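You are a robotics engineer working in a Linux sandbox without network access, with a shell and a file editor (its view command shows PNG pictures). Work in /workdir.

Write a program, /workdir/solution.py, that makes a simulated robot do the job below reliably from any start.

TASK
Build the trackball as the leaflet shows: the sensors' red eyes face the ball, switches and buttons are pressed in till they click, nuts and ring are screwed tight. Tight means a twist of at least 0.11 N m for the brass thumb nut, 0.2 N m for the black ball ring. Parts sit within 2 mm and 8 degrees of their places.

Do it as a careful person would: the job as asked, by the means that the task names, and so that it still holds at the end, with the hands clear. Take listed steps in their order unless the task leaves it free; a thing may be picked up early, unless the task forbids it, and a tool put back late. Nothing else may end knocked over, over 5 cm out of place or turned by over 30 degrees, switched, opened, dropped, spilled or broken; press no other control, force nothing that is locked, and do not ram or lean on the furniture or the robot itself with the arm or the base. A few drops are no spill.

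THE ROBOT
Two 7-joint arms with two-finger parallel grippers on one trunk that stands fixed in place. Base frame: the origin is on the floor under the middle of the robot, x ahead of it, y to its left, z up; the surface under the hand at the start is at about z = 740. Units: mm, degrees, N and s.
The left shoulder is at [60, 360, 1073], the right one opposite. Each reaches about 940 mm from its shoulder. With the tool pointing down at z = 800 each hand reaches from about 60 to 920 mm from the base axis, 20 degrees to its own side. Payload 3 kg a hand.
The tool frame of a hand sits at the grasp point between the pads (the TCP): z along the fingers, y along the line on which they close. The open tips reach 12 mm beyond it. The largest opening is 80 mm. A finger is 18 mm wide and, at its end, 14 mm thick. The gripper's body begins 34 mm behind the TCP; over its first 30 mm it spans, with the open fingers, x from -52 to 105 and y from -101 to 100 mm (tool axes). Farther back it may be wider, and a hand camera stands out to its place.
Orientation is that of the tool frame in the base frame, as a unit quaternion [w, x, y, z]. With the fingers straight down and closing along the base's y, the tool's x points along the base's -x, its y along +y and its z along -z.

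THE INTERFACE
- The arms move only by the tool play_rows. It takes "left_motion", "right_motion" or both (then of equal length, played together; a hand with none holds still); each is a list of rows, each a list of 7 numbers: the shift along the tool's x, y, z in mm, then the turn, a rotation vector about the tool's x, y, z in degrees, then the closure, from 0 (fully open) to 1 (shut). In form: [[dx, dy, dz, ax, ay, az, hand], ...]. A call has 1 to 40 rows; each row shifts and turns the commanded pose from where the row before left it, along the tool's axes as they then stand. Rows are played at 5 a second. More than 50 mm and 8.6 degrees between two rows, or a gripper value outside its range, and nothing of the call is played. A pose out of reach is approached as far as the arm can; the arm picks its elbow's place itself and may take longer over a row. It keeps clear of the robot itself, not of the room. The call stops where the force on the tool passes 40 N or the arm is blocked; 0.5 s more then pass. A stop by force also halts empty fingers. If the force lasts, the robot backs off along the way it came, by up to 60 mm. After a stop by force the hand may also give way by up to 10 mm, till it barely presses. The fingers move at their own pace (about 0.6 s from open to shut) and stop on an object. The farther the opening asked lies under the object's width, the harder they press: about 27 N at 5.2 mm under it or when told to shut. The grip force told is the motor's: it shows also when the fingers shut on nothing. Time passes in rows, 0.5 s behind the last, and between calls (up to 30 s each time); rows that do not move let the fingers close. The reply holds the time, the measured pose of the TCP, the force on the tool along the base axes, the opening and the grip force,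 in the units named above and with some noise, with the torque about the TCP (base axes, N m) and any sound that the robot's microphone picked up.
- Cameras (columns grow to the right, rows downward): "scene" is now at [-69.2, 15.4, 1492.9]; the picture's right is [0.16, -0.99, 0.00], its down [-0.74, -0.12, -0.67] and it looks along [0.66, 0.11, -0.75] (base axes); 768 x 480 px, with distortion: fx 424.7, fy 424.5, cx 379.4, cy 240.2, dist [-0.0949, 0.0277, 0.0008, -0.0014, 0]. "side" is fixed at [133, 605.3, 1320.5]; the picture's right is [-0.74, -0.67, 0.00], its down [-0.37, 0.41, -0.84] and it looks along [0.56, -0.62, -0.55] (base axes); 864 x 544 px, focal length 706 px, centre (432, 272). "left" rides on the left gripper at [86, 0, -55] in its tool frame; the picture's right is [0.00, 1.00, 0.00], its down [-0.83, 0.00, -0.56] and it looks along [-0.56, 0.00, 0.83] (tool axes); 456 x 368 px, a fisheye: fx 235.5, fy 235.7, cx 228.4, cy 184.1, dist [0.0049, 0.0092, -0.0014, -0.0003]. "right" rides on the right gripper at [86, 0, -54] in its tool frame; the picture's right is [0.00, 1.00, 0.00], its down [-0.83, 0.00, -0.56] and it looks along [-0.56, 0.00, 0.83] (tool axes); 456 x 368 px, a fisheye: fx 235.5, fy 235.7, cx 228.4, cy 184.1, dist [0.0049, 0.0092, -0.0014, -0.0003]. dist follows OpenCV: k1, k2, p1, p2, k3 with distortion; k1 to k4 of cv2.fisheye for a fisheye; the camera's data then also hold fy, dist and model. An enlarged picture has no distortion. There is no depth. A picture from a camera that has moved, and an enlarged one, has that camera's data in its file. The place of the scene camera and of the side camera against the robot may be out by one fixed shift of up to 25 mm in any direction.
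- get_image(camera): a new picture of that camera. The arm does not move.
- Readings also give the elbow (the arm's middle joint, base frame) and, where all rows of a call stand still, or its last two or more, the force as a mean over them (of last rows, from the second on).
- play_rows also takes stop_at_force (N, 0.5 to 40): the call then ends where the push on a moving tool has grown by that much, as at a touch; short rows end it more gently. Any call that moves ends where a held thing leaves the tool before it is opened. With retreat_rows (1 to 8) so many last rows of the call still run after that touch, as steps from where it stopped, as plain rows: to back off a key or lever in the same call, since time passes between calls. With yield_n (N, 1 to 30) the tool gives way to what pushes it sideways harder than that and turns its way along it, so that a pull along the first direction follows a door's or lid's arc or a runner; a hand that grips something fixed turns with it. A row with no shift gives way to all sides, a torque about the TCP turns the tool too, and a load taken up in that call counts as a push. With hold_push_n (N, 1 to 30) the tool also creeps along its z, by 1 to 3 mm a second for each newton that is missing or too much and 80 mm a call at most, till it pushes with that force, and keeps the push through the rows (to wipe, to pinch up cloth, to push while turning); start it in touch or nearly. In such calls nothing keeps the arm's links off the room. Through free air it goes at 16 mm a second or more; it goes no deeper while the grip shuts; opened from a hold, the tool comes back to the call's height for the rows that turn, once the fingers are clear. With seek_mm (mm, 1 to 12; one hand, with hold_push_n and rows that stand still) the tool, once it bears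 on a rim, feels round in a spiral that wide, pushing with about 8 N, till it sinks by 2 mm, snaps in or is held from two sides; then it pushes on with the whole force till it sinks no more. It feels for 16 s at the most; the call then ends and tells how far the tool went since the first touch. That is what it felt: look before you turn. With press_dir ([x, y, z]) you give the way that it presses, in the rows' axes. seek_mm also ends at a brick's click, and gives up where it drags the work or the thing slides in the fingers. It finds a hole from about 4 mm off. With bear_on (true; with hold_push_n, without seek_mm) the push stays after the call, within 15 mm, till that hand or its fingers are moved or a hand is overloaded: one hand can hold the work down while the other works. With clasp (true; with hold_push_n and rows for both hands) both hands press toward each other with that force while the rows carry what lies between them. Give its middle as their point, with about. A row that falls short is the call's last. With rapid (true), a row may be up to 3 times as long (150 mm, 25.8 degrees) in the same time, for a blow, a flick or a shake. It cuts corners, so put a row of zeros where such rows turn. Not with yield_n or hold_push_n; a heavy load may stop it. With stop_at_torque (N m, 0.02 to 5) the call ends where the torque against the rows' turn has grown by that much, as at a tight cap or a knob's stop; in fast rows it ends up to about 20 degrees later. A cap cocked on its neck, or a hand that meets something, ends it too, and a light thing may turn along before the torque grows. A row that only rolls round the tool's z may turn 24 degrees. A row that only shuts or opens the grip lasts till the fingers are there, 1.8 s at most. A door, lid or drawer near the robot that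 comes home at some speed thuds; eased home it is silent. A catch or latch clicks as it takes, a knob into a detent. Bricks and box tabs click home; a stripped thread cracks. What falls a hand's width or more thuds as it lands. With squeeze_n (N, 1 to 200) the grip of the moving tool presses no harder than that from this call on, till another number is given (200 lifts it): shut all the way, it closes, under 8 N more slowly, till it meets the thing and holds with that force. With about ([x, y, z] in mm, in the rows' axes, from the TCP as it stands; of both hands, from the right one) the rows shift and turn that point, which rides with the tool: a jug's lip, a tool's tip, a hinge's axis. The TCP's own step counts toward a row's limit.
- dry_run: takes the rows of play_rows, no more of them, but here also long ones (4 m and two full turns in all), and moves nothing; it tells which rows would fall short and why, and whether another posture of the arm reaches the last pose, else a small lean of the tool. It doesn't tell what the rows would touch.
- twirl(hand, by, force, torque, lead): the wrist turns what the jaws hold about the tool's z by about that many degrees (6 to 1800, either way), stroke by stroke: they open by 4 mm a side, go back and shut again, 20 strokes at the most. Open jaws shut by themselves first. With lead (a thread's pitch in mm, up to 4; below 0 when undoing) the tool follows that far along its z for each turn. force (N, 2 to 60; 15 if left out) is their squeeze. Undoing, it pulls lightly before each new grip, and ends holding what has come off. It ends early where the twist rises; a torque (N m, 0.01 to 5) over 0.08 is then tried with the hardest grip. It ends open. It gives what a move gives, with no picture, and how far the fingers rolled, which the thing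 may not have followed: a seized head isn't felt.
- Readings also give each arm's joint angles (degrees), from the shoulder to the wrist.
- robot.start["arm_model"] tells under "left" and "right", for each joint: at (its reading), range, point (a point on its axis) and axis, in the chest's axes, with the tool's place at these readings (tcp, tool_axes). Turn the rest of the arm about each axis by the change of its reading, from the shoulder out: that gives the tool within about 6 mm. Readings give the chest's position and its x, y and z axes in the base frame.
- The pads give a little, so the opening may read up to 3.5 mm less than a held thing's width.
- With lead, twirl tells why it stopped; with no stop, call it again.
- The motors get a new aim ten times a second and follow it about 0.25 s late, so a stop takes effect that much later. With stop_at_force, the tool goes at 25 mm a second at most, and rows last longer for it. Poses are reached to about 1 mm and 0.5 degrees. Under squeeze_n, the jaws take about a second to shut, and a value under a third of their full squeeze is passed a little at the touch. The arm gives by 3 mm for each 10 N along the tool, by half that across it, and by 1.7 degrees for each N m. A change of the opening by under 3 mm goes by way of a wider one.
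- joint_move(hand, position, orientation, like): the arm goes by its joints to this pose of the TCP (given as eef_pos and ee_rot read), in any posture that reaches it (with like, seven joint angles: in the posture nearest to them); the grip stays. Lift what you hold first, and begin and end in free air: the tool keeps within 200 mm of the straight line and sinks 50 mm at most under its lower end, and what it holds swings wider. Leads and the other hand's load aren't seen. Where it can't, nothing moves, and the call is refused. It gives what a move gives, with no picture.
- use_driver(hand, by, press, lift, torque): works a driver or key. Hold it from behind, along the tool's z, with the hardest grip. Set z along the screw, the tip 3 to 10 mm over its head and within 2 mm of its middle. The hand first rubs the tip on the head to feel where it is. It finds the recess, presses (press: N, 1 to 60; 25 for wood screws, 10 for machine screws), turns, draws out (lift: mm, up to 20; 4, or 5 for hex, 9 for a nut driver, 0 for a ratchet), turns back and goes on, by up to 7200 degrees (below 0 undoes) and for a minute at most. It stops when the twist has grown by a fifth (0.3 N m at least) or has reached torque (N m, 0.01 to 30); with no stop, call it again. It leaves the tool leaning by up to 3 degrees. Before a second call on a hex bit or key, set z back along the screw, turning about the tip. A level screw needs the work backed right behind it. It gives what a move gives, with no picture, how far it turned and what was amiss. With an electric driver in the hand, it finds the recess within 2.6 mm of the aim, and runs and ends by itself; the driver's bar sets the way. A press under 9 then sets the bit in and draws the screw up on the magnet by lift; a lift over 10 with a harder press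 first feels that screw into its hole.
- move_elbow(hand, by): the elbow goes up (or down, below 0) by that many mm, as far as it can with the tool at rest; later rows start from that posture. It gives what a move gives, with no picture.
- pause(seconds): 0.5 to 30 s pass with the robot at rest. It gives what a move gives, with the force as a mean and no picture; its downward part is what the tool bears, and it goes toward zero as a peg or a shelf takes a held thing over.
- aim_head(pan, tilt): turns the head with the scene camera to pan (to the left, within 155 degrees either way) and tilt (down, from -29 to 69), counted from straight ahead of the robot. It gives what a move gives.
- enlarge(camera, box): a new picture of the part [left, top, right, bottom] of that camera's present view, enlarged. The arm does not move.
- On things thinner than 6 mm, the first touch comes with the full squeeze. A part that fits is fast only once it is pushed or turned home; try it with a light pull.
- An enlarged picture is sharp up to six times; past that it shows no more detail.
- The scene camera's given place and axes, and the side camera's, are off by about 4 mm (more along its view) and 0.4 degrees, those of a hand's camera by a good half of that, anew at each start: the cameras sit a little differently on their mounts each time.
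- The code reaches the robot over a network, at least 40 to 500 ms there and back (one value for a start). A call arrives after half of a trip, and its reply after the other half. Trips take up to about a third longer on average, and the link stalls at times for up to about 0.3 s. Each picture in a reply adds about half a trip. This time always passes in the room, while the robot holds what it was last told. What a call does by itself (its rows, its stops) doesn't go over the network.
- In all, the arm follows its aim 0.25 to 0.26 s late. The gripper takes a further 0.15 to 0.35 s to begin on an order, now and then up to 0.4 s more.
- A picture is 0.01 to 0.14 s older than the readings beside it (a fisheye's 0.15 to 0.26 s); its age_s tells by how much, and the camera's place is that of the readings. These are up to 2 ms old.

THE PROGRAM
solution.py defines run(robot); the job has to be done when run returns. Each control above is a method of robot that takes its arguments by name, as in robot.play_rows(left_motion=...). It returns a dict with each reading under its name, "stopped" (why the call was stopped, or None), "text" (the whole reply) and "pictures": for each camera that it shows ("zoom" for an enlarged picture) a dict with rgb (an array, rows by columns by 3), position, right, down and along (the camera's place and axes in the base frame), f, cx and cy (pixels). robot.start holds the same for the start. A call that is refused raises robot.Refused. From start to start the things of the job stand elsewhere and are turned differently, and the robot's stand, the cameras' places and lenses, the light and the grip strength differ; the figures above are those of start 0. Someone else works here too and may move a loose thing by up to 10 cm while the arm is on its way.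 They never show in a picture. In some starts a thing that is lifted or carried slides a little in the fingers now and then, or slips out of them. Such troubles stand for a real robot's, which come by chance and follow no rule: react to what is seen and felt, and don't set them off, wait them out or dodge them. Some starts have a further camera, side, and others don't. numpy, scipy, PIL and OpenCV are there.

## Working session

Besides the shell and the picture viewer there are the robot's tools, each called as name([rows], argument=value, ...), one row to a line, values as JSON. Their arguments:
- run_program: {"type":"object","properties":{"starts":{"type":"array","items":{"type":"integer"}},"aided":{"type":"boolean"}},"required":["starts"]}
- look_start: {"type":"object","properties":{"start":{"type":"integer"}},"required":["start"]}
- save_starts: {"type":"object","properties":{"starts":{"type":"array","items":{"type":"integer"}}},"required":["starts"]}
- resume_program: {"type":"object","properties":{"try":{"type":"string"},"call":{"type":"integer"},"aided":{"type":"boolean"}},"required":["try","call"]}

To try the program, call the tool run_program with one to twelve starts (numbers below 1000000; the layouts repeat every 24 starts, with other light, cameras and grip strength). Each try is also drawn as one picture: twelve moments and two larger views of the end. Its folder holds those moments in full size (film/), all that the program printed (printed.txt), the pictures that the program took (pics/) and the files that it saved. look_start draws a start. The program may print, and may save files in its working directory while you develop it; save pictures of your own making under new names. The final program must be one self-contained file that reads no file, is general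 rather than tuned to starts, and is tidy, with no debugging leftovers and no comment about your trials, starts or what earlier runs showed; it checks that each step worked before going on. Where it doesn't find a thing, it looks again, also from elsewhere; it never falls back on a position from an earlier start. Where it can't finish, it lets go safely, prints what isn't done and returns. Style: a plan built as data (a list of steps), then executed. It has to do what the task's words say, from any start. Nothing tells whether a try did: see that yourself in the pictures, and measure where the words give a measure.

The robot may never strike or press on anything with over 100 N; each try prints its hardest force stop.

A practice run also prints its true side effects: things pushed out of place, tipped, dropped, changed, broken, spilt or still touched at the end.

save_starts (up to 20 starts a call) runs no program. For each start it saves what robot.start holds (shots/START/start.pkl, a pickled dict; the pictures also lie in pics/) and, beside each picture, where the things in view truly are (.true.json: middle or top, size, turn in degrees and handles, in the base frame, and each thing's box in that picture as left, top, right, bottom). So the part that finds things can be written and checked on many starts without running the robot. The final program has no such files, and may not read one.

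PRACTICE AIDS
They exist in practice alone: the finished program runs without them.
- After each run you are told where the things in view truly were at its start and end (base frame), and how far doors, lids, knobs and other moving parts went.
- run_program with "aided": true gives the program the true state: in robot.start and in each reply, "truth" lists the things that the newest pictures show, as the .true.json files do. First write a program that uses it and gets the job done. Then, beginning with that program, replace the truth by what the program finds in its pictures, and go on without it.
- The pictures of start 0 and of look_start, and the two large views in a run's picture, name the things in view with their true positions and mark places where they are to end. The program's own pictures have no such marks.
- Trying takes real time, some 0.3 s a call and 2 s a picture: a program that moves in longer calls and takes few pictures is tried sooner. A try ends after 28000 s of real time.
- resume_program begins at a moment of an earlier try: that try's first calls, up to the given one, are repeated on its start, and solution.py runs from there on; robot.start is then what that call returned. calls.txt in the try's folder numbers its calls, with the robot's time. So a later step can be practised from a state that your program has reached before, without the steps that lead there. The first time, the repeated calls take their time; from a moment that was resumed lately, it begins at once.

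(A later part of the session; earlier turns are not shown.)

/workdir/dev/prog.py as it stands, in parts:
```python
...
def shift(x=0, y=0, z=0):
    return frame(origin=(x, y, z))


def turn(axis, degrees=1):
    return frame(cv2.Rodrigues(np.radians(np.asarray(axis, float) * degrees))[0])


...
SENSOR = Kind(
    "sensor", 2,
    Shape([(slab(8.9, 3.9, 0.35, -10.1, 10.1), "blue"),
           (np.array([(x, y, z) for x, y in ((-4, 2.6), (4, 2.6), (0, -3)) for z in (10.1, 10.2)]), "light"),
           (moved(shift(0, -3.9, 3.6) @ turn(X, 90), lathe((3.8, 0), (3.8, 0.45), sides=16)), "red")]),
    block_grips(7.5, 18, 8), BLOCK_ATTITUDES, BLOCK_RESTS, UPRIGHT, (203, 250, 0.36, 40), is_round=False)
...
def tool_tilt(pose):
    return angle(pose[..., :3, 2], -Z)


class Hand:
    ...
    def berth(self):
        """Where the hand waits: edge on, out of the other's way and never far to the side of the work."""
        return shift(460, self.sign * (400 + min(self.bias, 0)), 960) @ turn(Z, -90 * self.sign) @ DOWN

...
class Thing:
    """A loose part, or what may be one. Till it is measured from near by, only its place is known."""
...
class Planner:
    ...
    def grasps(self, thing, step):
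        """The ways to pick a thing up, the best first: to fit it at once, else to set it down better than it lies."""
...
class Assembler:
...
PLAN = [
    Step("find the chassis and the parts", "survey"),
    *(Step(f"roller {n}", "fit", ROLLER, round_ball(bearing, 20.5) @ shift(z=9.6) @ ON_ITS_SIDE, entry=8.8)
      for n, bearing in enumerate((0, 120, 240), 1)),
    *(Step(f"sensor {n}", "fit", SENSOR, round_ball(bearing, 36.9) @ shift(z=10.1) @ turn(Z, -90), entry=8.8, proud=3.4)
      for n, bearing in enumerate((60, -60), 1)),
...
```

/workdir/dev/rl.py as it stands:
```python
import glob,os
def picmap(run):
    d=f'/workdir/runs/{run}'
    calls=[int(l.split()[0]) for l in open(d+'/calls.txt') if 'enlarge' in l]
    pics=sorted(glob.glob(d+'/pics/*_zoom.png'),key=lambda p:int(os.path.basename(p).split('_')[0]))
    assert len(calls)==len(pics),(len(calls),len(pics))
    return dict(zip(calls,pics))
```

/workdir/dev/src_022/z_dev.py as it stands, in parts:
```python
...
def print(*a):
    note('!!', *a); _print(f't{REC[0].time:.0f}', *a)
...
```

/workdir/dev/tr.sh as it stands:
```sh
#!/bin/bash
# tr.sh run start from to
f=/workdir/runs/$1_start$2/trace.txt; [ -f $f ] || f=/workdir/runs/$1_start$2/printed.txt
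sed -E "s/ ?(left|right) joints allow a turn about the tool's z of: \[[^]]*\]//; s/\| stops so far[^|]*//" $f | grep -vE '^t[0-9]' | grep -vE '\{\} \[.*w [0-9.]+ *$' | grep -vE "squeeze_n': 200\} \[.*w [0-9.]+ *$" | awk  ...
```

```bash
cd /workdir/dev; cp -r src src_023; grep -n '!!\|DROP\|grasp\|put down\|recognise' ../runs/023_start52/trace.txt | sed -n 1,140p | cut -c1-190
```

```text
3:[17 t26]   recognise roller 2 q0.89 [664.24 138.03 758.44] tilt 0
4:[18 t26]   grasp left c13 [664.24 138.02 765.44] tilt0 wind-25 w10 op26 direct True
18:[40 t56]   recognise roller 2 q0.93 [616.34 137.9  758.58] tilt 0
19:[41 t56]   grasp left c15 [616.34 137.9  765.58] tilt0 wind-23 w10 op26 direct True
22:[51 t76] DROP roller speed 40 row 9 at [632.1   87.77 802.84]
23:[52 t76] !! roller 2: injected drop
29:[69 t106]   recognise roller 2 q0.93 [631.83  84.83 753.64] tilt 0
30:[70 t106]   grasp left c65 [631.83  84.83 759.53] tilt0 wind-19 w34 op43 direct False
34:[82 t126]   put down [431.34  -5.24 747.13]
35:[86 t133]   recognise roller 2 q0.87 [568.59 137.73 758.68] tilt 0
36:[87 t133]   grasp left c15 [568.59 137.74 765.68] tilt0 wind-21 w10 op26 direct True
51:[109 t168]   recognise roller 2 q0.48 [431.    -5.83 742.57] tilt 2
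52:[111 t172]   recognise roller 3 q0.66 [431.43  -5.15 746.84] tilt 0
53:[112 t172]   grasp left c1 [431.41  -5.13 753.84] tilt0 wind47 w10 op26 direct True
67:[135 t207]   recognise sensor 2 q0.98 [724.25 -96.05 757.58] tilt 0
68:[136 t207]   grasp right c1 [724.2  -96.04 773.08] tilt0 wind-64 w18 op34 direct True
83:[159 t242]   recognise sensor 2 q0.93 [497.11 141.78 750.76] tilt 1
84:[160 t242]   grasp right c3 [497.16 141.61 766.26] tilt1 wind2 w18 op34 direct True
87:[170 t265] DROP sensor speed 16 row 19 at [638.27  21.38 812.02]
88:[170 t265] !! sensor 2: injected drop
93:[187 t294]   recognise sensor 2 q0.92 [605.17 -65.15 756.38] tilt 91
94:[191 t304]   recognise cover 2 q0.99 [ 529.56 -141.53  772.45] tilt 0
95:[195 t312]   recognise nut 2 q0.97 [643.82 -87.19 756.58] tilt 0
96:[196 t312]   grasp right c304 [605.85 -63.3  759.75] tilt1 wind-4 w8 op24 direct False
100:[208 t331]   put down [431.56 -29.97 749.5 ]
101:[212 t339]   recognise sensor 2 q0.89 [432.01 -29.23 749.2 ] tilt 90
102:[213 t339]   grasp right c305 [432.53 -27.31 752.52] tilt0 wind-12 w8 op24 direct False
106:[225 t359]   put down [432.1  -30.81 748.87]
107:[229 t367]   recognise sensor 2 q0.88 [430.53 -30.39 749.35] tilt 90
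108:[230 t367]   grasp right c304 [430.95 -28.77 753.  ] tilt6 wind-11 w8 op24 direct False
113:[242 t389]   put down [431.02 -30.47 748.88]
114:[246 t397]   recognise sensor 2 q0.95 [430.71 -31.19 749.1 ] tilt 91
115:[247 t397]   grasp right c305 [429.33 -29.8  752.73] tilt1 wind-131 w8 op24 direct False
119:[259 t416]   put down [432.33 -29.33 749.1 ]
120:[263 t424]   recognise sensor 2 q0.94 [432.23 -28.73 749.  ] tilt 91
121:[264 t424]   grasp right c305 [430.85 -27.34 752.69] tilt1 wind48 w8 op24 direct False
127:[276 t443]   put down [431.26 -30.83 748.85]
128:[280 t451]   recognise sensor 2 q0.95 [431.39 -31.28 748.82] tilt 90
129:[281 t451]   grasp right c306 [430.   -29.87 752.74] tilt1 wind-131 w8 op24 direct False
133:[293 t471]   put down [431.79 -30.55 748.85]
134:[297 t479]   recognise sensor 2 q0.93 [431.84 -29.26 749.43] tilt 91
135:[298 t479]   grasp right c304 [430.68 -28.09 753.15] tilt7 wind48 w8 op24 direct False
141:[310 t499]   put down [432.67 -30.47 749.3 ]
142:[310 t499] !! sensor 2: the sensor can't be brought into a grip that fits
149:[328 t531]   recognise sensor 2 q0.94 [431.92 -29.71 749.23] tilt 90
150:[329 t531]   grasp right c305 [430.54 -28.3  752.66] tilt1 wind48 w8 op24 direct False
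154:[341 t550]   put down [431.18 -30.14 748.97]
155:[345 t558]   recognise sensor 2 q0.95 [431.44 -31.02 748.95] tilt 91
156:[346 t558]   grasp right c305 [430.08 -29.61 752.75] tilt1 wind-132 w8 op24 direct False
161:[359 t578]   put down [432.47 -30.44 749.05]
162:[363 t586]   recognise sensor 2 q0.91 [432.   -29.96 749.35] tilt 91
163:[364 t586]   grasp right c304 [430.82 -28.81 753.09] tilt7 wind49 w8 op24 direct False
168:[377 t605]   put down [430.98 -30.52 749.12]
169:[381 t613]   recognise sensor 2 q0.96 [430.04 -31.48 749.21] tilt 91
170:[382 t613]   grasp right c305 [428.64 -30.1  752.66] tilt1 wind-131 w8 op24 direct False
174:[394 t632]   put down [431.07 -30.47 749.35]
175:[398 t640]   recognise sensor 2 q0.93 [430.47 -29.61 749.2 ] tilt 91
176:[399 t640]   grasp right c305 [429.09 -28.22 752.71] tilt1 wind48 w8 op24 direct False
180:[411 t659]   put down [431.94 -30.41 749.12]
181:[415 t667]   recognise sensor 2 q0.94 [431.31 -30.59 748.93] tilt 91
182:[416 t667]   grasp right c305 [429.92 -29.19 752.69] tilt1 wind-132 w8 op24 direct False
187:[429 t687]   put down [431.49 -29.59 748.89]
188:[433 t695]   recognise sensor 2 q0.95 [430.96 -28.99 749.17] tilt 91
189:[434 t695]   grasp right c305 [429.58 -27.59 752.69] tilt1 wind48 w8 op24 direct False
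193:[446 t714]   put down [431.79 -30.98 748.69]
194:[446 t714] !! sensor 2: the sensor can't be brought into a grip that fits
199:[463 t744]   recognise sensor 2 q0.94 [432.49 -30.78 749.25] tilt 91
200:[464 t744]   grasp right c304 [431.12 -29.4  752.62] tilt1 wind48 w8 op24 direct False
207:[477 t764]   put down [431.95 -30.17 749.57]
208:[481 t772]   recognise sensor 2 q0.94 [431.69 -30.82 749.04] tilt 91
209:[482 t772]   grasp right c305 [430.31 -29.42 752.73] tilt1 wind-131 w8 op24 direct False
214:[495 t792]   put down [430.95 -30.25 749.  ]
215:[499 t800]   recognise sensor 2 q0.96 [431.01 -29.38 748.78] tilt 91
216:[500 t800]   grasp right c306 [429.62 -27.99 752.7 ] tilt1 wind48 w8 op24 direct False
220:[512 t820]   put down [431.93 -31.02 748.45]
221:[516 t828]   recognise sensor 2 q0.94 [432.36 -30.32 748.78] tilt 90
222:[517 t828]   grasp right c305 [430.98 -28.91 752.7 ] tilt1 wind-132 w8 op24 direct False
227:[530 t848]   put down [431.54 -30.18 749.08]
228:[534 t856]   recognise sensor 2 q0.94 [431.03 -29.49 749.06] tilt 91
229:[535 t856]   grasp right c305 [429.65 -28.09 752.67] tilt1 wind48 w8 op24 direct False
233:[547 t875]   put down [431.7  -30.65 749.03]
234:[551 t883]   recognise sensor 2 q0.94 [431.96 -31.72 749.2 ] tilt 91
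235:[552 t883]   grasp right c305 [430.6  -30.31 752.71] tilt1 wind-132 w8 op24 direct False
239:[564 t901]   put down [431.74 -30.02 749.68]
240:[568 t909]   recognise sensor 2 q0.94 [431.51 -29.58 749.1 ] tilt 91
241:[569 t909]   grasp right c305 [430.13 -28.19 752.6 ] tilt1 wind48 w8 op24 direct False
245:[581 t928]   put down [431.87 -30.44 748.73]
246:[581 t928] !! sensor 2: the sensor can't be brought into a grip that fits
251:[598 t959]   recognise sensor 2 q0.93 [432.24 -31.12 749.21] tilt 91
252:[599 t959]   grasp right c304 [430.85 -29.74 752.59] tilt1 wind49 w8 op24 direct False
258:[612 t979]   put down [431.81 -30.43 748.95]
259:[616 t987]   recognise sensor 2 q0.93 [430.79 -30.65 749.1 ] tilt 91
260:[617 t987]   grasp right c305 [429.39 -29.25 752.67] tilt1 wind-131 w8 op24 direct False
264:[629 t1006]   put down [431.93 -31.06 749.71]
265:[633 t1014]   recognise sensor 2 q0.93 [431.27 -30.23 749.24] tilt 91
266:[634 t1014]   grasp right c305 [429.88 -28.84 752.65] tilt1 wind49 w8 op24 direct False
270:[646 t1033]   put down [431.38 -30.25 749.  ]
271:[650 t1041]   recognise sensor 2 q0.93 [431.76 -30.14 749.01] tilt 91
272:[651 t1041]   grasp right c305 [430.37 -28.74 752.68] tilt1 wind-132 w8 op24 direct False
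276:[663 t1059]   put down [430.91 -30.39 749.01]
277:[667 t1067]   recognise sensor 2 q0.94 [430.33 -29.24 749.11] tilt 91
278:[668 t1067]   grasp right c305 [428.95 -27.84 752.66] tilt1 wind48 w8 op24 direct False
282:[680 t1087]   put down [432.42 -29.5  748.92]
283:[684 t1095]   recognise sensor 2 q0.93 [432.35 -30.7  749.2 ] tilt 90
284:[685 t1095]   grasp right c304 [430.94 -29.31 752.63] tilt1 wind-131 w8 op24 direct False
288:[697 t1114]   put down [431.87 -30.14 749.31]
289:[701 t1122]   recognise sensor 2 q0.94 [431.81 -29.71 748.93] tilt 91
290:[702 t1122]   grasp right c305 [430.43 -28.32 752.71] tilt1 wind49 w8 op24 direct False
294:[714 t1141]   put down [431.07 -30.33 748.66]
295:[714 t1141] !! sensor 2: the sensor can't be brought into a grip that fits
301:[731 t1171]   recognise sensor 2 q0.94 [430.81 -31.75 749.38] tilt 91
302:[732 t1171]   grasp right c304 [429.64 -30.59 753.1 ] tilt7 wind49 w8 op24 direct False
309:[745 t1190]   put down [432.05 -29.9  749.16]
310:[749 t1198]   recognise sensor 2 q0.96 [431.8  -30.85 749.05] tilt 91
311:[750 t1198]   grasp right c305 [430.41 -29.46 752.66] tilt1 wind-131 w8 op24 direct False
315:[762 t1216]   put down [432.01 -30.63 749.39]
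316:[766 t1224]   recognise sensor 2 q0.95 [432.04 -30.17 748.73] tilt 91
317:[767 t1224]   grasp right c306 [430.65 -28.77 752.65] tilt1 wind48 w8 op24 direct False
322:[779 t1243]   put down [431.97 -30.47 748.78]
323:[783 t1251]   recognise sensor 2 q0.93 [432.15 -30.98 749.17] tilt 91
324:[784 t1251]   grasp right c305 [430.75 -29.59 752.7 ] tilt1 wind-131 w8 op24 direct False
328:[796 t1269]   put down [431.38 -30.28 749.13]
329:[800 t1277]   recognise sensor 2 q0.92 [430.59 -29.31 749.16] tilt 91
330:[801 t1277]   grasp right c305 [429.2  -27.93 752.61] tilt1 wind48 w8 op24 direct False
336:[814 t1296]   put down [432.04 -30.7  749.11]
337:[818 t1304]   recognise sensor 2 q0.95 [432.27 -31.   749.04] tilt 91
338:[819 t1304]   grasp right c305 [430.89 -29.6  752.72] tilt1 wind-132 w8 op24 direct False
342:[831 t1322]   put down [432.2  -30.4  749.57]
343:[835 t1330]   recognise sensor 2 q0.94 [431.74 -29.68 749.  ] tilt 91
344:[836 t1330]   grasp right c305 [430.35 -28.29 752.63] tilt1 wind48 w8 op24 direct False
348:[848 t1349]   put down [431.7  -31.14 749.05]
349:[848 t1349] !! sensor 2: the sensor can't be brought into a grip that fits
350:[851 t1354] !! Not done: sensor 2, scroll wheel, switch 1, switch 2, look over the inside, cover, thumb nut 1, thumb nut 2, thumb nut 3, ball, ball ring, button 1, button 2, look over th
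```

```bash
cd /workdir/dev; cat rp.py; cat t46.py; cat t43.py
```

```text
from tl import *
from rl import picmap
class Run:
    def __init__(s,run):
        s.log,s.fits=pickle.load(open(f'/workdir/runs/{run}/log.pkl','rb')); s.pm=picmap(run)
    def state(s,n):
        while not (isinstance(s.log[n][2],dict) and 'left_eef_pos' in s.log[n][2]): n-=1
        return s.log[n][2]
    def tool(s,n,h):
        r=s.state(n); q=r[h+'_ee_rot']; return frame(Rotation.from_quat([*q[1:],q[0]]).as_matrix(),r[h+'_eef_pos'])
    def truth(s,n,name):
        return [t for t in s.log[n][2].get('truth',[]) if name in t['name']]
import json
def _J(p): j=json.load(open(p)); return {k:np.array(v) if isinstance(v,list) else v for k,v in j.items()}
def _pic(s,n): return cv2.imread(s.pm[n])[...,::-1].copy(), s.log[n][2]['pictures']['zoom']
def _mount(s,h):
    if not hasattr(s,'mnt'): s.mnt={}
    if h not in s.mnt:
        mount=inv(s.tool(0,h))@campose(s.log[0][2]['pictures'][h]); n=next(i for i,e in enumerate(s.log) if e[0]=='enlarge' and e[1]['camera']==h); rgb,j=_pic(s,n)
        fit=refine([View(rgb,mount,j['f'],(j['cx']-.5,j['cy']-.5))],gripper(s.width(n,h)).at(inv(mount)),mount,(2.5,2.5,5,.15,.15,.2),(6,4,3,2,1,.6,.6),axes=mount[:3,:3],spacing=4)
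        s.mnt[h]=mount@inv(fit.pose)@mount
    return s.mnt[h]
def _state_for(s,n,h):
    while n and not (isinstance(s.log[n][2],dict) and (h+'_motion' in s.log[n][1] and s.log[n][0]=='play_rows' or s.log[n][1].get('hand')==h)): n-=1
    return n
def _width(s,n,h): return float(np.clip(s.log[_state_for(s,n,h)][2][h+'_width'],0,80))
def _view(s,n):
    h=s.log[n][1]['camera']; rgb,j=_pic(s,n); tool=s.tool(_state_for(s,n,h),h)
    v=View(rgb,tool@_mount(s,h),j['f'],(j['cx']-.5,j['cy']-.5),[gripper(s.width(n,h)).plus([PALM]).at(tool)]); v.tool=tool; return v
def _mosaics(s,last):
    ns=[n for n in range(last,0,-1) if s.log[n][0]=='enlarge'][:10]
    return [mosaic([s.view(n) for n in sorted([n for n in ns if s.log[n][1]['camera']==h][:4])]) for h in ('left','right')]
Run.view,Run.width,Run.mosaics=_view,_width,_mosaics
from rp import *
import re
ims=[]
for run,p in (('023_start56',(456,71,747)),('023_start59',(432,-105,747)),('023_start54',None)):
    r=Run(run); L=open(f'/workdir/runs/{run}/trace.txt').read().split('\n')
    if p is None:
        print([l[:330] for l in L if 'MISS' in l or 'wheel' in l and 'recogn' in l][:8]); continue
    ns=[int(m[1]) for l in L for m in [re.match(r'\[(\d+) t\d+\] stock',l)] if m]
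    print(run,[re.findall(r"\('roller.*",l) for l in L if ' stock' in l][1:4]); print([re.sub(' +',' ',l[l.index('q0'):l.index('tilt')]) for l in L if 'recognise roller' in l][3:16])
    for n in ns[1:3]:
        for v,_ in r.mosaics(n):
            c=v.project(np.array(p,float)).astype(int); ims.append(cv2.resize(cv2.getRectSubPix(v.rgb.clip(0,255).astype(np.uint8),(110,110),tuple(map(float,c)))[...,::-1],(330,330),interpolation=cv2.INTER_CUBIC))
r=Run('023_start51'); M=r.mosaics(495); views=[v for v,_ in M]
steps=PLAN[1:9]+[PLAN[10]]; b=Bench(); b.seated={s:s.seat for s in steps}; shape=b.assembly(); board=shift(732,38,747)
centres = moved(board, grid((-60, -118, PLATE_HEIGHT), (200, 250, 0), 4))
for v in views:
    near=centres[v.shows(v.project(centres),40)]
    for found in islice(search([v], shape, spins(5), near, 4, overhead=True), 2):
        for pose in found[:3]:
            f=refine(views,shape,pose,LEVEL,(8,6,4,2,1.5)); print(vec(pose)[[0,1,5]],vec(f.pose)[[0,1,5]],round(f.quality,2),f.total)
f=refine(views,shape,shift(616,-61,759.4)@turn(Z,-12),LEVEL,(8,6,4,2,1.5)); print('true',vec(f.pose),f.quality)
low=[]
for v in views:
    im=draw(v,shape.at(f.pose)); c=v.project(f.pose[:3,3]); low.append(cv2.resize(cv2.getRectSubPix(im,(330,330),tuple(map(float,c))),(660,660)))
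cv2.imwrite('/tmp/m.png',np.vstack([np.hstack(ims[:4]),np.hstack(ims[4:8]),np.hstack(low)]))
from rp import *
import glob
class H(Hand):
    def __init__(s,side): s.side=side; s.sign=1 if side=='left' else -1; s.shoulder=np.array([60,360*s.sign,1073]); s.bias=0
for p in sorted(glob.glob(f'/workdir/runs/{sys.argv[1]}_start*')):
    r=Run(p.split('/')[-1]); last={}
    for n,(name,k,rep) in enumerate(r.log):
        if not isinstance(rep,dict) or name not in('play_rows','move_elbow'): continue
        h=k.get('hand') or ('left' if 'left_motion' in k else 'right'); hd=H(h); T=r.tool(n,h); ey=rep[h+'_elbow'][1]
        b=hd.posture(T)[1]
        if h in last and name=='play_rows' and (h=='right' and ey<-425 and ey<last[h][0]-15 or b<8 and hd.posture(last[h][1])[1]>8):
            print(p[-11:].replace('_start','_'),n,h[0],'from',last[h][1][:3,3].round().astype(int),'w%.0f'%hd.winding(last[h][1]),'to',T[:3,3].round().astype(int),'tilt%.0f w%.0f bend%.0f'%(tool_tilt(T),hd.winding(T),b),'ey %.0f>%.0f'%(last[h][0],ey),np.round(rep[h+'_joint angles']).astype(int)[[0,2,4,5,6]])
        last[h]=(ey,T)
```

```bash
cd /workdir/dev; cat tl.py; cat t33.py | head -60; ./tr.sh 023 52 208 230; grep -n 'stock' ../runs/023_start52/trace.txt | head -3 | cut -c1-600
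```

```text
import sys, pickle, time; sys.path.insert(0,'/workdir/dev')
from prog import *
np.set_printoptions(precision=2, suppress=True, linewidth=200)
def load(s, run='016'): return pickle.load(open(f'/workdir/runs/{run}_start{s}/log.pkl','rb'))
def toolpose(e):
    h=e['cam']; q=e['state'][h+'_ee_rot']
    return frame(Rotation.from_quat([*q[1:],q[0]]).as_matrix(), e['state'][h+'_eef_pos'])
def campose(pic):
    R=np.c_[pic['right'],pic['down'],pic['along']]
    return frame(Rotation.from_matrix(R).as_matrix(), pic['position'])
def rawview(e, fix=np.eye(4), blockers=()):
    p=e['pic']; return View(p['rgb'], campose(p)@fix, p['f'], (p['cx']-.5,p['cy']-.5), blockers)
def draw(view, shape, scenery=(), scale=1, spacing=5, im=None, col=(0,0,255)):
    if im is None: im=cv2.resize(np.ascontiguousarray(view.rgb[...,::-1]).clip(0,255).astype(np.uint8),None,fx=scale,fy=scale,interpolation=cv2.INTER_CUBIC)
    P,n,w=outline(view,shape,[*view.blockers,*scenery],spacing)
    if len(P):
        uv=view.project(P); off,ok=find_edges(view,uv,n,w,3); good=ok&(abs(off)<0.8+0.2*view.scale(P))
        for p,g in zip(uv,good): cv2.circle(im,tuple(np.round(((p+.5)*scale-.5)*16).astype(int)),14,(0,255,0) if g else col,-1,cv2.LINE_AA,4)
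    return im
def sheet(ims, cols, path='/tmp/m.png', size=None):
    ims=[cv2.resize(i,(size,size),interpolation=cv2.INTER_AREA) if size else i for i in ims]
    while len(ims)%cols: ims.append(ims[0]*0)
    cv2.imwrite(path,np.vstack([np.hstack(ims[i:i+cols]) for i in range(0,len(ims),cols)]))
def label(im,t): cv2.putText(im,t,(3,16),0,.55,(0,255,255),1,cv2.LINE_AA); return im
def vec(T): return np.r_[T[:3,3],rotation_vector(T)]
def chassis_truth(L):
    w=[t for e in L[:12] for t in e['state'].get('truth',[]) if 'wheel' in t['name']][0]
    return shift(w['centre'][0]-98.7,w['centre'][1]-118,759.4)
def hulldist(uv, pts):
    h=uv[cv2.convexHull(uv.astype(np.float32),returnPoints=False)[:,0]]
    t=np.roll(h,-1,0)-h; L=norm(t,axis=1); ok=L>1e-4; n=t[ok,::-1]*(1,-1)/L[ok,None]
    return (pts@n.T-(h[ok]*n).sum(1)).max(1)
def tune(items, shapefn, x, free, reaches, prior=None, verbose=True):
    """items: list of (view, pose, arg); shapefn(x,arg) -> list of (points,tone). Returns tuned x."""
    x=dict(x)
    for reach in reaches:
        obs=[]
        for v,T,arg in items:
            S=Shape(shapefn(x,arg)).at(T); P,n,w=outline(v,S,v.blockers,5)
            if not len(P): continue
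            uv=v.project(P); sc=np.median(v.scale(P)); off,ok=find_edges(v,uv,n,w,max(2.5,reach*sc))
            own=np.argmin([abs(hulldist(v.project(p),uv)) for p in S.solids()],0)
            obs.append((v,T,arg,(uv+n*off[:,None])[ok],own[ok],sc))
        def res(y):
            r=[]
            for v,T,arg,E,own,sc in obs:
                for k,(p,_) in enumerate(shapefn(y,arg)):
                    if (own==k).any(): r.append(hulldist(v.project(moved(T,p)),E[own==k])/sc)
            return np.concatenate(r)
        r=res(x); J=np.stack([(res({**x,k:x[k]+.02})-r)/.02 for k in free],1); d=np.zeros(len(free))
        for it in range(6):
            q=r+J@d; w=1/(1+(q/max(.15,reach/4))**2)**2; d=d-np.linalg.solve((J.T*w)@J+1*np.eye(len(free)),(J.T*w)@q+1*d)
        for k,dd in zip(free,d): x[k]+=dd
        if verbose: print(reach,len(r),'med',np.median(abs(r+J@d)).round(3),{k:round(float(x[k]),2) for k in free})
    return x
def cview(e,s):
    global MOUNTS
    if 'MOUNTS' not in globals(): MOUNTS=pickle.load(open('/workdir/dev/mounts.pkl','rb'))
    p=e['pic']; T=toolpose(e); b=[gripper(e['state'][e['cam']+'_width']).at(T)] if 'gripper' in globals() else []
    return View(p['rgb'],T@MOUNTS[s,e['cam']],p['f'],(p['cx']-.5,p['cy']-.5),b)
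def closeups(name, starts=range(12)):
    for s in starts:
        L=load(s)
        for i,e in enumerate(L):
            if e['tag']==name+'0' and i+2<len(L): yield s,[cview(q,s) for q in L[i:i+3]],e['part'],L[i:i+3]
from t15 import *
C=pickle.load(open('cases.pkl','rb')); steps={x.name:x for x in PLAN}
def case(c):
    a=Assembler(R); b=a.bench; b.board,b.chassis,b.clutter=c['board'],c['chassis'],c['clutter']; b.seated={steps[n]:steps[n].seat for n in c['seated']}
    b.loose=[Thing(K[n],p,1,m) for n,p,m,f in c['things']]; th=[t for t,q in zip(b.loose,c['things']) if q[3]][0]
    for h in a.hands: h.bias=h.sign*b.chassis[1,3]; h.aim=h.berth(); h.opening=60
    return a,th,steps[c['step']]
if __name__=='__main__':
  for c in C:
    a,th,step=case(c); t0=time.time(); G=a.planner.pinches(th); dt=time.time()-t0
    print(c['start'],th.kind.name,th.place,'%.1fs'%dt,len(G),[f'{g.hand.side[0]} c{g.cost:.0f} t{tool_tilt(g.pose):.0f} w{g.width:.0f} op{g.opening} {(inv(g.pose)@th.pose)[:3,3].round(1)}' for g in G[:3]])
    if len(sys.argv)>1 and th.kind is ROLLER:
        rel=a.bench.relief(th); g=ROLLER.grips[0]
        for fl in spins(180):
            P=th.pose@np.array(spins(15))@g.pose@fl@shift(z=-7); P=P[tool_tilt(P)<35]
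            print('   tilt',tool_tilt(P).round(),'body',rel.room(P,BODY_POINTS,4).round(1),'fing',rel.room(P,finger_points(16,9),1).round(1),[h.reaches(P).astype(int) for h in a.hands])
[208 t331]   put down [431.56 -29.97 749.5 ]
[212 t339]   recognise sensor 2 q0.89 [432.01 -29.23 749.2 ] tilt 90
[213 t339]   grasp right c305 [432.53 -27.31 752.52] tilt0 wind-12 w8 op24 direct False
[217 t349]      r {'stop_at_force': 6} [432.5, -27.7, 752.6] F [0.0, 0.4, 0.1] Tz 0.03 w 24.5 
[220 t352]   load True q0.94 [ 1.64 -0.08  3.69] w 7.8 tilt 89.2
[223 t357]      r {'stop_at_force': 4} [432.4, -29.3, 752.6] F [0.5, 0.3, 0.9] Tz 0.0 w 7.8 stopped in row 9 (right hand): the force 
[225 t359]   put down [432.1  -30.81 748.87]
[229 t367]   recognise sensor 2 q0.88 [430.53 -30.39 749.35] tilt 90
[230 t367]   grasp right c304 [430.95 -28.77 753.  ] tilt6 wind-11 w8 op24 direct False
1:[12 t5] stock True [634.65  20.5  759.41   0.     0.     0.12] [('cover', 529, -143, 0.85), ('ball', 489, 270, 0.98), ('ring', 774, -201, 0.68), ('button', 510, 70, 0.87), ('button', 783, 231, 0.8), ('sensor', 497, 140, 0.82), ('sensor', 725, -96, 0.78), ('switch', 675, 180, 0.93), ('switch', 701, 357, 0.69), ('nut', 697, -200, 0.96), ('nut', 647, -85, 0.92), ('nut', 786, 22, 0.76), ('wheel', 735, 140, 0.86), ('roller', 616, 138, 0.66), ('roller', 568, 138, 0.65), ('roller', 664, 138, 0.63)]
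25:[64 t86] stock True [634.16  19.79 759.41  -0.    -0.     0.13] [('cover', 529, -144, 0.82), ('ball', 489, 270, 0.98), ('ring', 774, -201, 0.7), ('button', 510, 69, 0.87), ('button', 783, 230, 0.8), ('sensor', 496, 140, 0.81), ('sensor', 725, -96, 0.79), ('switch', 675, 179, 0.93), ('switch', 700, 356, 0.63), ('nut', 697, -201, 0.96), ('nut', 646, -85, 0.92), ('nut', 785, 22, 0.76), ('wheel', 734, 139, 0.81), ('roller', 568, 137, 0.71), ('roller', 636, 77, 0.55)]
90:[182 t276] stock True [633.43  20.63 759.41  -0.    -0.     0.05] [('cover', 529, -143, 0.87), ('ball', 489, 270, 0.98), ('ring', 773, -201, 0.64), ('button', 510, 70, 0.87), ('button', 783, 231, 0.8), ('sensor', 606, -62, 0.75), ('switch', 675, 179, 0.91), ('switch', 701, 357, 0.68), ('nut', 696, -200, 0.96), ('nut', 645, -84, 0.92), ('nut', 786, 22, 0.76), ('wheel', 733, 140, 0.86)]
```

```bash
cd /workdir/dev; cat t15.py | head -30; cat > t47.py <<'E'
from t15 import *
a=Assembler(R); b=a.bench; b.board=shift(733,138,747); b.chassis=shift(634,20,759.4); b.loose=[]
for h in a.hands: h.bias=h.sign*20; h.aim=h.berth(); h.opening=60
step=PLAN[5]
for spot in ((432,-30,749),(480,-30,749),(540,-90,756),(560,120,756)):
  out=[]; t0=time.time()
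  for yaw in range(0,360,30):
    th=Thing(SENSOR,shift(*spot)@turn(Z,yaw)@turn(Y,90),1,True); b.loose=[th]
    g=a.planner.grasps(th,step)[0]; out.append(f'{yaw}:{g.hand.side[0]}{g.cost:.0f}/{tool_tilt(g.pose):.0f}')
  print(spot,out,'%.1f'%((time.time()-t0)/12))
E
python3 t47.py
```

```text
from tl import *
K={k.name:k for k in KINDS}
B=pickle.load(open('benches.pkl','rb'))
import glob
START=pickle.load(open(sorted(glob.glob('/workdir/shots/*/start.pkl'))[0],'rb'))
class R:
    start=START
def setup(s):
    a=Assembler(R); b=a.bench; d=B[s]; b.board,b.chassis,b.clutter=d['board'],d['chassis'],d['clutter']
    b.loose=[Thing(K[n],K[n].squared(p),sc,True) for n,p,m,sc,_ in d['things']]
    for h in a.hands: h.bias=h.sign*b.chassis[1,3]; h.aim=h.berth(); h.opening=60
    return a
def put(h,pose,width=None):
    q=Rotation.from_matrix(pose[:3,:3]).as_quat(); h.reply=dict(h.reply); h.reply[h.side+'_ee_rot']=[q[3],*q[:3]]; h.reply[h.side+'_eef_pos']=pose[:3,3]; h.aim=pose
    if width is not None: h.reply[h.side+'_width']=width
def main(s):
    a=setup(s); b=a.bench; P=a.planner; print('== start',s,b.chassis[:3,3])
    for step in PLAN:
        if step.action!='fit': continue
        seat=(b.chassis@step.seat)[:3,3]
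        th=min([t for t in b.loose if t.kind is step.kind],key=lambda t:norm(t.place-seat)); line=f'{step.name:12s} {th.place.round()} tilt {th.kind.tilt(th.pose):.0f}'
        for n in range(5):
            t0=time.time(); G=P.grasps(th,step); dt=time.time()-t0
            if not G or G[0].cost>=1000: line+=f' NO GRASP {len(G)}'; break
            g=G[0]; h=g.hand
            line+=f' | {h.side[0]} c{g.cost:.0f} tilt{tool_tilt(g.pose):.0f} w{h.winding(g.pose):.0f} op{g.opening} {"D" if g.direct else "-"} {dt:.1f}s'
            put(h,g.pose,g.width-1); b.loose.remove(th); h.load=th; h.hold=inv(g.pose)@th.pose; h.opening=0
            if g.direct:
                p=P.seating(h,step,h.hold,h.width)
                if p is None: line+=' NO SEATING'Traceback (most recent call last):
  File "/workdir/dev/t47.py", line 2, in <module>
    a=Assembler(R); b=a.bench; b.board=shift(733,138,747); b.chassis=shift(634,20,759.4); b.loose=[]
  File "/workdir/dev/prog.py", line 1306, in __init__
    self.done, self.setbacks, self.troubles = set(), Counter(), (Setback, robot.Refused)
                                                                          ^^^^^^^^^^^^^
AttributeError: type object 'R' has no attribute 'Refused'
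```

```bash
cd /workdir/dev; sed -i 's/^    start=START$/    start=START; Refused=KeyError/' t15.py; python3 t47.py
```

```text
(432, -30, 749) ['0:r175/30', '30:r174/48', '60:l170/36', '90:l171/30', '120:r172/48', '150:r172/48', '180:l173/30', '210:l173/48', '240:l173/48', '270:r170/30', '300:r169/36', '330:r172/30'] 0.8
(480, -30, 749) ['0:r308/0', '30:l308/0', '60:l177/30', '90:r308/0', '120:r173/36', '150:r172/48', '180:r172/30', '210:l173/48', '240:l173/48', '270:r170/36', '300:r174/30', '330:r307/0'] 0.7
(540, -90, 756) ['0:r173/36', '30:r188/42', '60:r213/42', '90:r208/42', '120:l175/30', '150:r168/36', '180:l164/36', '210:l165/36', '240:l165/36', '270:r169/36', '300:r168/36', '330:r169/36'] 0.7Traceback (most recent call last):
  File "/workdir/dev/t47.py", line 9, in <module>
    g=a.planner.grasps(th,step)[0]; out.append(f'{yaw}:{g.hand.side[0]}{g.cost:.0f}/{tool_tilt(g.pose):.0f}')
      ~~~~~~~~~~~~~~~~~~~~~~~~~^^^
IndexError: list index out of range
```

```bash
cd /workdir/dev; for s in 48 49; do echo "== $s"; grep '!!\|DROP\|grasp\|put down' ../runs/023_start$s/trace.txt | tail -22 | cut -c1-170; done
```

```text
== 48
[235 t394] !! switch 2: injected drop
[253 t426]   grasp left c150 [627.49  82.81 765.72] tilt6 wind-8 w10 op20 direct False
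[257 t435] !! switch 2: the hand met something 7 mm above the switch
[275 t466]   grasp left c46 [627.15  83.33 766.8 ] tilt1 wind-8 w10 op16 direct True
[279 t475] !! switch 2: the hand met something 5 mm above the switch
[298 t507]   grasp left c46 [627.16  83.15 766.05] tilt1 wind-8 w10 op16 direct True
[302 t516] !! switch 2: the hand met something 5 mm above the switch
[321 t549]   grasp left c46 [627.24  83.13 766.39] tilt1 wind-8 w10 op16 direct True
[350 t594]   grasp left c3 [577.89 -73.62 777.34] tilt0 wind-96 w30 op46 direct True
[376 t638]   grasp left c1 [566.01 180.11 767.39] tilt0 wind-9 w18 op34 direct True
[443 t779]   grasp left c2 [741.01 -10.97 767.26] tilt1 wind45 w18 op34 direct True
[453 t801] DROP nut speed 40 row 16 at [698.58  57.75 839.5 ]
[453 t801] !! thumb nut 2: injected drop
[514 t931]   grasp right c4 [ 592.99 -210.31  767.63] tilt0 wind-145 w18 op34 direct True
[586 t1087]   grasp left c2 [791.88 194.92 774.92] tilt0 wind58 w44 op60 direct True
[612 t1129]   grasp right c2 [ 760.   -166.33  761.65] tilt1 wind-27 w58 op74 direct True
[654 t1214]   grasp left c1 [396.58 169.69 760.04] tilt0 wind107 w28 op44 direct True
[664 t1233] DROP button speed 40 row 1 at [430.71 150.15 808.06]
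[664 t1233] !! button 1: injected drop
[682 t1261]   grasp left c1 [433.85 148.53 760.  ] tilt0 wind-4 w28 op44 direct True
[707 t1304]   grasp left c1 [497.51 286.52 760.33] tilt0 wind101 w28 op44 direct True
[730 t1347] !! The trackball is built.
== 49
[149 t258]   grasp left c15 [492.98  69.41 765.62] tilt0 wind-20 w8 op24 direct True
[159 t278] DROP sensor speed 16 row 8 at [560.87  39.2  812.22]
[159 t278] !! sensor 2: injected drop
[177 t311]   grasp left c14 [555.47  41.77 784.59] tilt0 wind24 w8 op24 direct True
[202 t361]   grasp left c2 [731.98 138.48 780.13] tilt0 wind63 w9 op25 direct True
[214 t382] DROP wheel speed 16 row 0 at [731.99 138.14 803.56]
[215 t382] !! scroll wheel: injected drop
[233 t414]   grasp left c2 [731.69 137.99 780.64] tilt0 wind64 w9 op25 direct True
[259 t460]   grasp left c36 [663.46 262.4  765.78] tilt0 wind-13 w10 op20 direct True
[261 t466] !! switch 1: the switch is no longer where it was
[279 t499]   grasp left c18 [737.54 273.57 765.88] tilt1 wind9 w10 op20 direct True
[290 t520] DROP switch speed 40 row 4 at [658.35 146.37 806.99]
[290 t520] !! switch 1: injected drop
[309 t554]   grasp left c406 [671.88 191.62 764.58] tilt6 wind27 w20 op36 direct False
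[313 t565] !! switch 1: the hand met something 5 mm above the switch
[333 t598]   grasp left c408 [672.   191.3  763.65] tilt2 wind27 w20 op36 direct False
[337 t609] !! switch 1: the hand met something 5 mm above the switch
[356 t641]   grasp left c408 [671.89 191.35 763.71] tilt2 wind27 w20 op36 direct False
[360 t651] !! switch 1: the hand met something 5 mm above the switch
[378 t682]   grasp left c407 [671.73 191.71 764.61] tilt6 wind27 w20 op36 direct False
[382 t692] !! switch 1: the hand met something 5 mm above the switch
[385 t698] !! Not done: switch 1, switch 2, look over the inside, cover, thumb nut 1, thumb nut 2, thumb nut 3, ball, ball ring, button 1, button 2, look over the trackba
```

```bash
cd /workdir/dev; python3 t43.py 023 | cut -c1-200 | head -60; grep -n 'stopped\|!!' ../runs/023_start50/trace.txt | grep -v 'row' | cut -c1-200 | head -20
```

```text
023_48 658 l from [397 170 779] w107 to [397 170 760] tilt0 w107 bend5 ey 273>264 [33 -2  8  5 56]
023_50 331 r from [ 461 -381  960] w48 to [ 461 -382  958] tilt0 w48 bend41 ey -392>-513 [ 59 -64 -38  50 -65]
023_50 349 r from [493  -8 835] w6 to [486  -7 789] tilt35 w-95 bend-13 ey -250>-87 [ 97 -50  -5  -2  78]
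023_51 254 l from [457 -56 834] w101 to [448 -54 786] tilt30 w92 bend-8 ey 202>108 [ 91 -42 -28   1  89]
023_52 234 r from [430 -29 771] w-11 to [431 -29 753] tilt6 w-11 bend7 ey -275>-264 [ 18  17 -30  10 -14]
023_53 476 r from [ 569 -520  834] w-97 to [ 571 -519  834] tilt0 w12 bend28 ey -389>-429 [-23   6  -4  28 -54]
023_53 484 r from [ 663 -520  836] w-100 to [ 663 -521  833] tilt0 w10 bend37 ey -381>-436 [-20   5  -5  37 -52]
023_53 646 r from [656 -59 878] w-42 to [ 610 -505  833] tilt0 w10 bend32 ey -292>-448 [-30  15 -12  32 -46]
023_53 652 r from [ 646 -506  834] w-101 to [ 646 -506  833] tilt0 w9 bend35 ey -401>-455 [-29  15 -13  36 -45]
023_53 660 r from [ 569 -519  833] w-98 to [ 569 -518  833] tilt0 w12 bend28 ey -401>-445 [-32  14 -11  29 -50]
023_53 685 r from [648 -61 879] w-42 to [ 708 -524  831] tilt0 w9 bend42 ey -327>-500 [-40  29 -27  46 -38]
023_53 691 r from [ 670 -526  834] w-100 to [ 673 -528  833] tilt0 w10 bend39 ey -449>-501 [-42  29 -27  42 -38]
023_53 699 r from [ 635 -522  834] w-99 to [ 635 -522  833] tilt0 w11 bend34 ey -444>-496 [-45  29 -26  38 -38]
023_53 718 r from [654 -95 878] w11 to [ 695 -510  832] tilt0 w8 bend40 ey -376>-517 [-46  36 -34  46 -33]
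023_53 724 r from [ 613 -502  833] w-101 to [ 610 -502  833] tilt0 w10 bend31 ey -452>-507 [-52  37 -33  37 -33]
023_53 757 r from [656 -60 878] w-42 to [ 665 -523  835] tilt0 w10 bend37 ey -267>-426 [-16   1  -1  37 -54]
023_54 154 l from [456  18 836] w106 to [457  30 786] tilt30 w-20 bend-2 ey 248>407 [-23  50 -17   9 -72]
023_54 426 r from [454 -77 800] w-141 to [ 460 -402  960] tilt0 w51 bend42 ey -193>-491 [ 52 -60 -33  48 -71]
023_57 189 l from [434 311 791] w-40 to [433 312 777] tilt0 w-40 bend7 ey 340>339 [  7   0  -2   7 -83]
023_57 220 l from [557 117 835] w101 to [528 151 785] tilt31 w-28 bend3 ey 261>453 [-35  49   4  13 -95]
023_57 256 l from [456 169 837] w-9 to [455 169 787] tilt48 w-50 bend1 ey 323>238 [ 33   6 -68  55 -22]
023_57 886 l from [558 117 837] w-9 to [551 118 790] tilt23 w73 bend-8 ey 298>191 [ 55 -28 -14  -6  50]
023_58 185 r from [ 677 -111  834] w-126 to [ 461 -402  957] tilt0 w51 bend41 ey -177>-432 [ 34 -42 -19  43 -82]
023_58 665 r from [ 456 -128  839] w-95 to [ 459 -132  794] tilt39 w49 bend-9 ey -268>-336 [  -4   26   70   30 -170]
023_59 249 r from [ 868 -464  829] w-128 to [ 868 -464  832] tilt16 w42 bend38 ey -384>-444 [-20  20 -25  41 -75]
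108:[179 t291] !! switch 1: injected drop
485:[587 t1073] !! ball: injected drop
586:[684 t1256] !! button 1: injected drop
661:[749 t1365] !! The trackball is built.
```

```bash
cd /workdir/dev; cat t26.py; python3 t26.py 023_start50 right 300 350; ./tr.sh 023 50 325 350
```

```text
from rp import *
r=Run(sys.argv[1]); h=sys.argv[2]
for n in range(int(sys.argv[3]),int(sys.argv[4])):
    name,k,rep=r.log[n]
    if isinstance(rep,dict) and (h+'_motion' in k and name=='play_rows' or k.get('hand')==h):
        T=r.tool(n,h); print(n,name[:4],T[:3,3].round(),'tilt%.0f yaw%.0f'%(tool_tilt(T),tool_yaw(T)),'elb',np.round(rep[h+'_elbow']),np.round(rep[h+'_joint angles']).astype(int))
331 play [ 461. -382.  958.] tilt0 yaw90 elb [  51. -513. 1358.] [ 59 -32 -64 151 -38  50 -65]
332 move [ 461. -382.  958.] tilt0 yaw90 elb [  57. -407. 1394.] [ 25 -17 -30 153 -12  42 -84]
333 play [ 640. -231. 1100.] tilt12 yaw-0 elb [ 212. -308. 1355.] [ 28  15 -19  93   7  84   8]
344 play [493.  -7. 833.] tilt0 yaw-20 elb [ 201. -210. 1325.] [ 50  24 -11 125   8  31  53]
346 play [493.  -8. 835.] tilt0 yaw90 elb [ 232. -250. 1327.] [ 28  24  11 125  -8  31 -45]
349 play [486.  -7. 789.] tilt35 yaw-10 elb [  89.  -87. 1248.] [ 97  47 -50 136  -5  -2  78]
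[328 t542]   recognise nut 2 q0.97 [490.04  -8.47 749.11] tilt 89
[330 t547]   grasp right c157 [484.88  -7.54 756.39] tilt35 wind-95 w18 op34 direct False
[331 t551]      r {} [461.0, -382.3, 958.4] F [0.0, -0.1, 0.3] Tz -0.01 w 33.6 the right forearm leant on something, up to 44 N | hardest press of base, trunk or arm so far: 34 N | stopped in row 2 (right hand)
[331 t551] !! thumb nut 1: the right hand was stopped: stopped in row 2 (right hand): the arm was blocked (forearm on something outside); the commanded pose is now the measured one
[331 t551] == recover thumb nut 1
[332 t553]     elbow {'hand': 'right', 'by': 150} [56.8, -407.4, 1394.3] right hand out of reach, approached as far as the arm can: row 1 | hardest press of base, trunk or a
[333 t557]      r {} [639.6, -231.0, 1099.5] F [-1.0, 0.1, -0.1] Tz 0.0 w 69.8 hardest press of base, trunk or arm so far: 34 N
[334 t562]      l {} [640.3, 229.0, 1100.0] F [-0.3, -0.3, -0.3] Tz -0.01 w 70.3 hardest press of base, trunk or arm so far: 34 N
[342 t562] stock True [632.01  18.82 759.38  -0.     0.    -0.01] [('ball', 705, 281, 0.91), ('ring', 721, -108, 0.91), ('button', 577, 329, 0.95), ('button', 762, 20, 0.72), ('nut', 746, -223, 0.93), ('nut', 7
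[342 t562] == fit thumb nut 1
[343 t572]      l {} [460.5, 399.8, 959.6] F [-0.4, 0.4, 0.0] Tz 0.01 w 70.3 hardest press of base, trunk or arm so far: 34 N
[344 t575]      r {} [493.2, -7.0, 833.4] F [0.1, 0.4, 0.5] Tz 0.03 w 59.8 hardest press of base, trunk or arm so far: 34 N
[346 t580]      r {} [493.0, -7.6, 834.8] F [0.0, 0.2, 0.0] Tz -0.01 w 59.8 hardest press of base, trunk or arm so far: 34 N
[347 t580]   recognise nut 2 q0.96 [490.41  -8.83 749.24] tilt 89
[348 t580]   grasp right c152 [485.26  -7.89 756.15] tilt35 wind-95 w18 op34 direct False
[349 t587]      r {} [486.3, -7.3, 789.0] F [0.3, -1.1, 0.2] Tz 0.02 w 33.7 hardest press of base, trunk or arm so far: 34 N
[350 t589]     elbow {'hand': 'right', 'by': 150} [130.4, -113.7, 1273.8] right hand out of reach, approached as far as the arm can: row 1 | hardest press of base, trunk or a
[350 t589]   swivel right 102 tilt 35 bend -13
```

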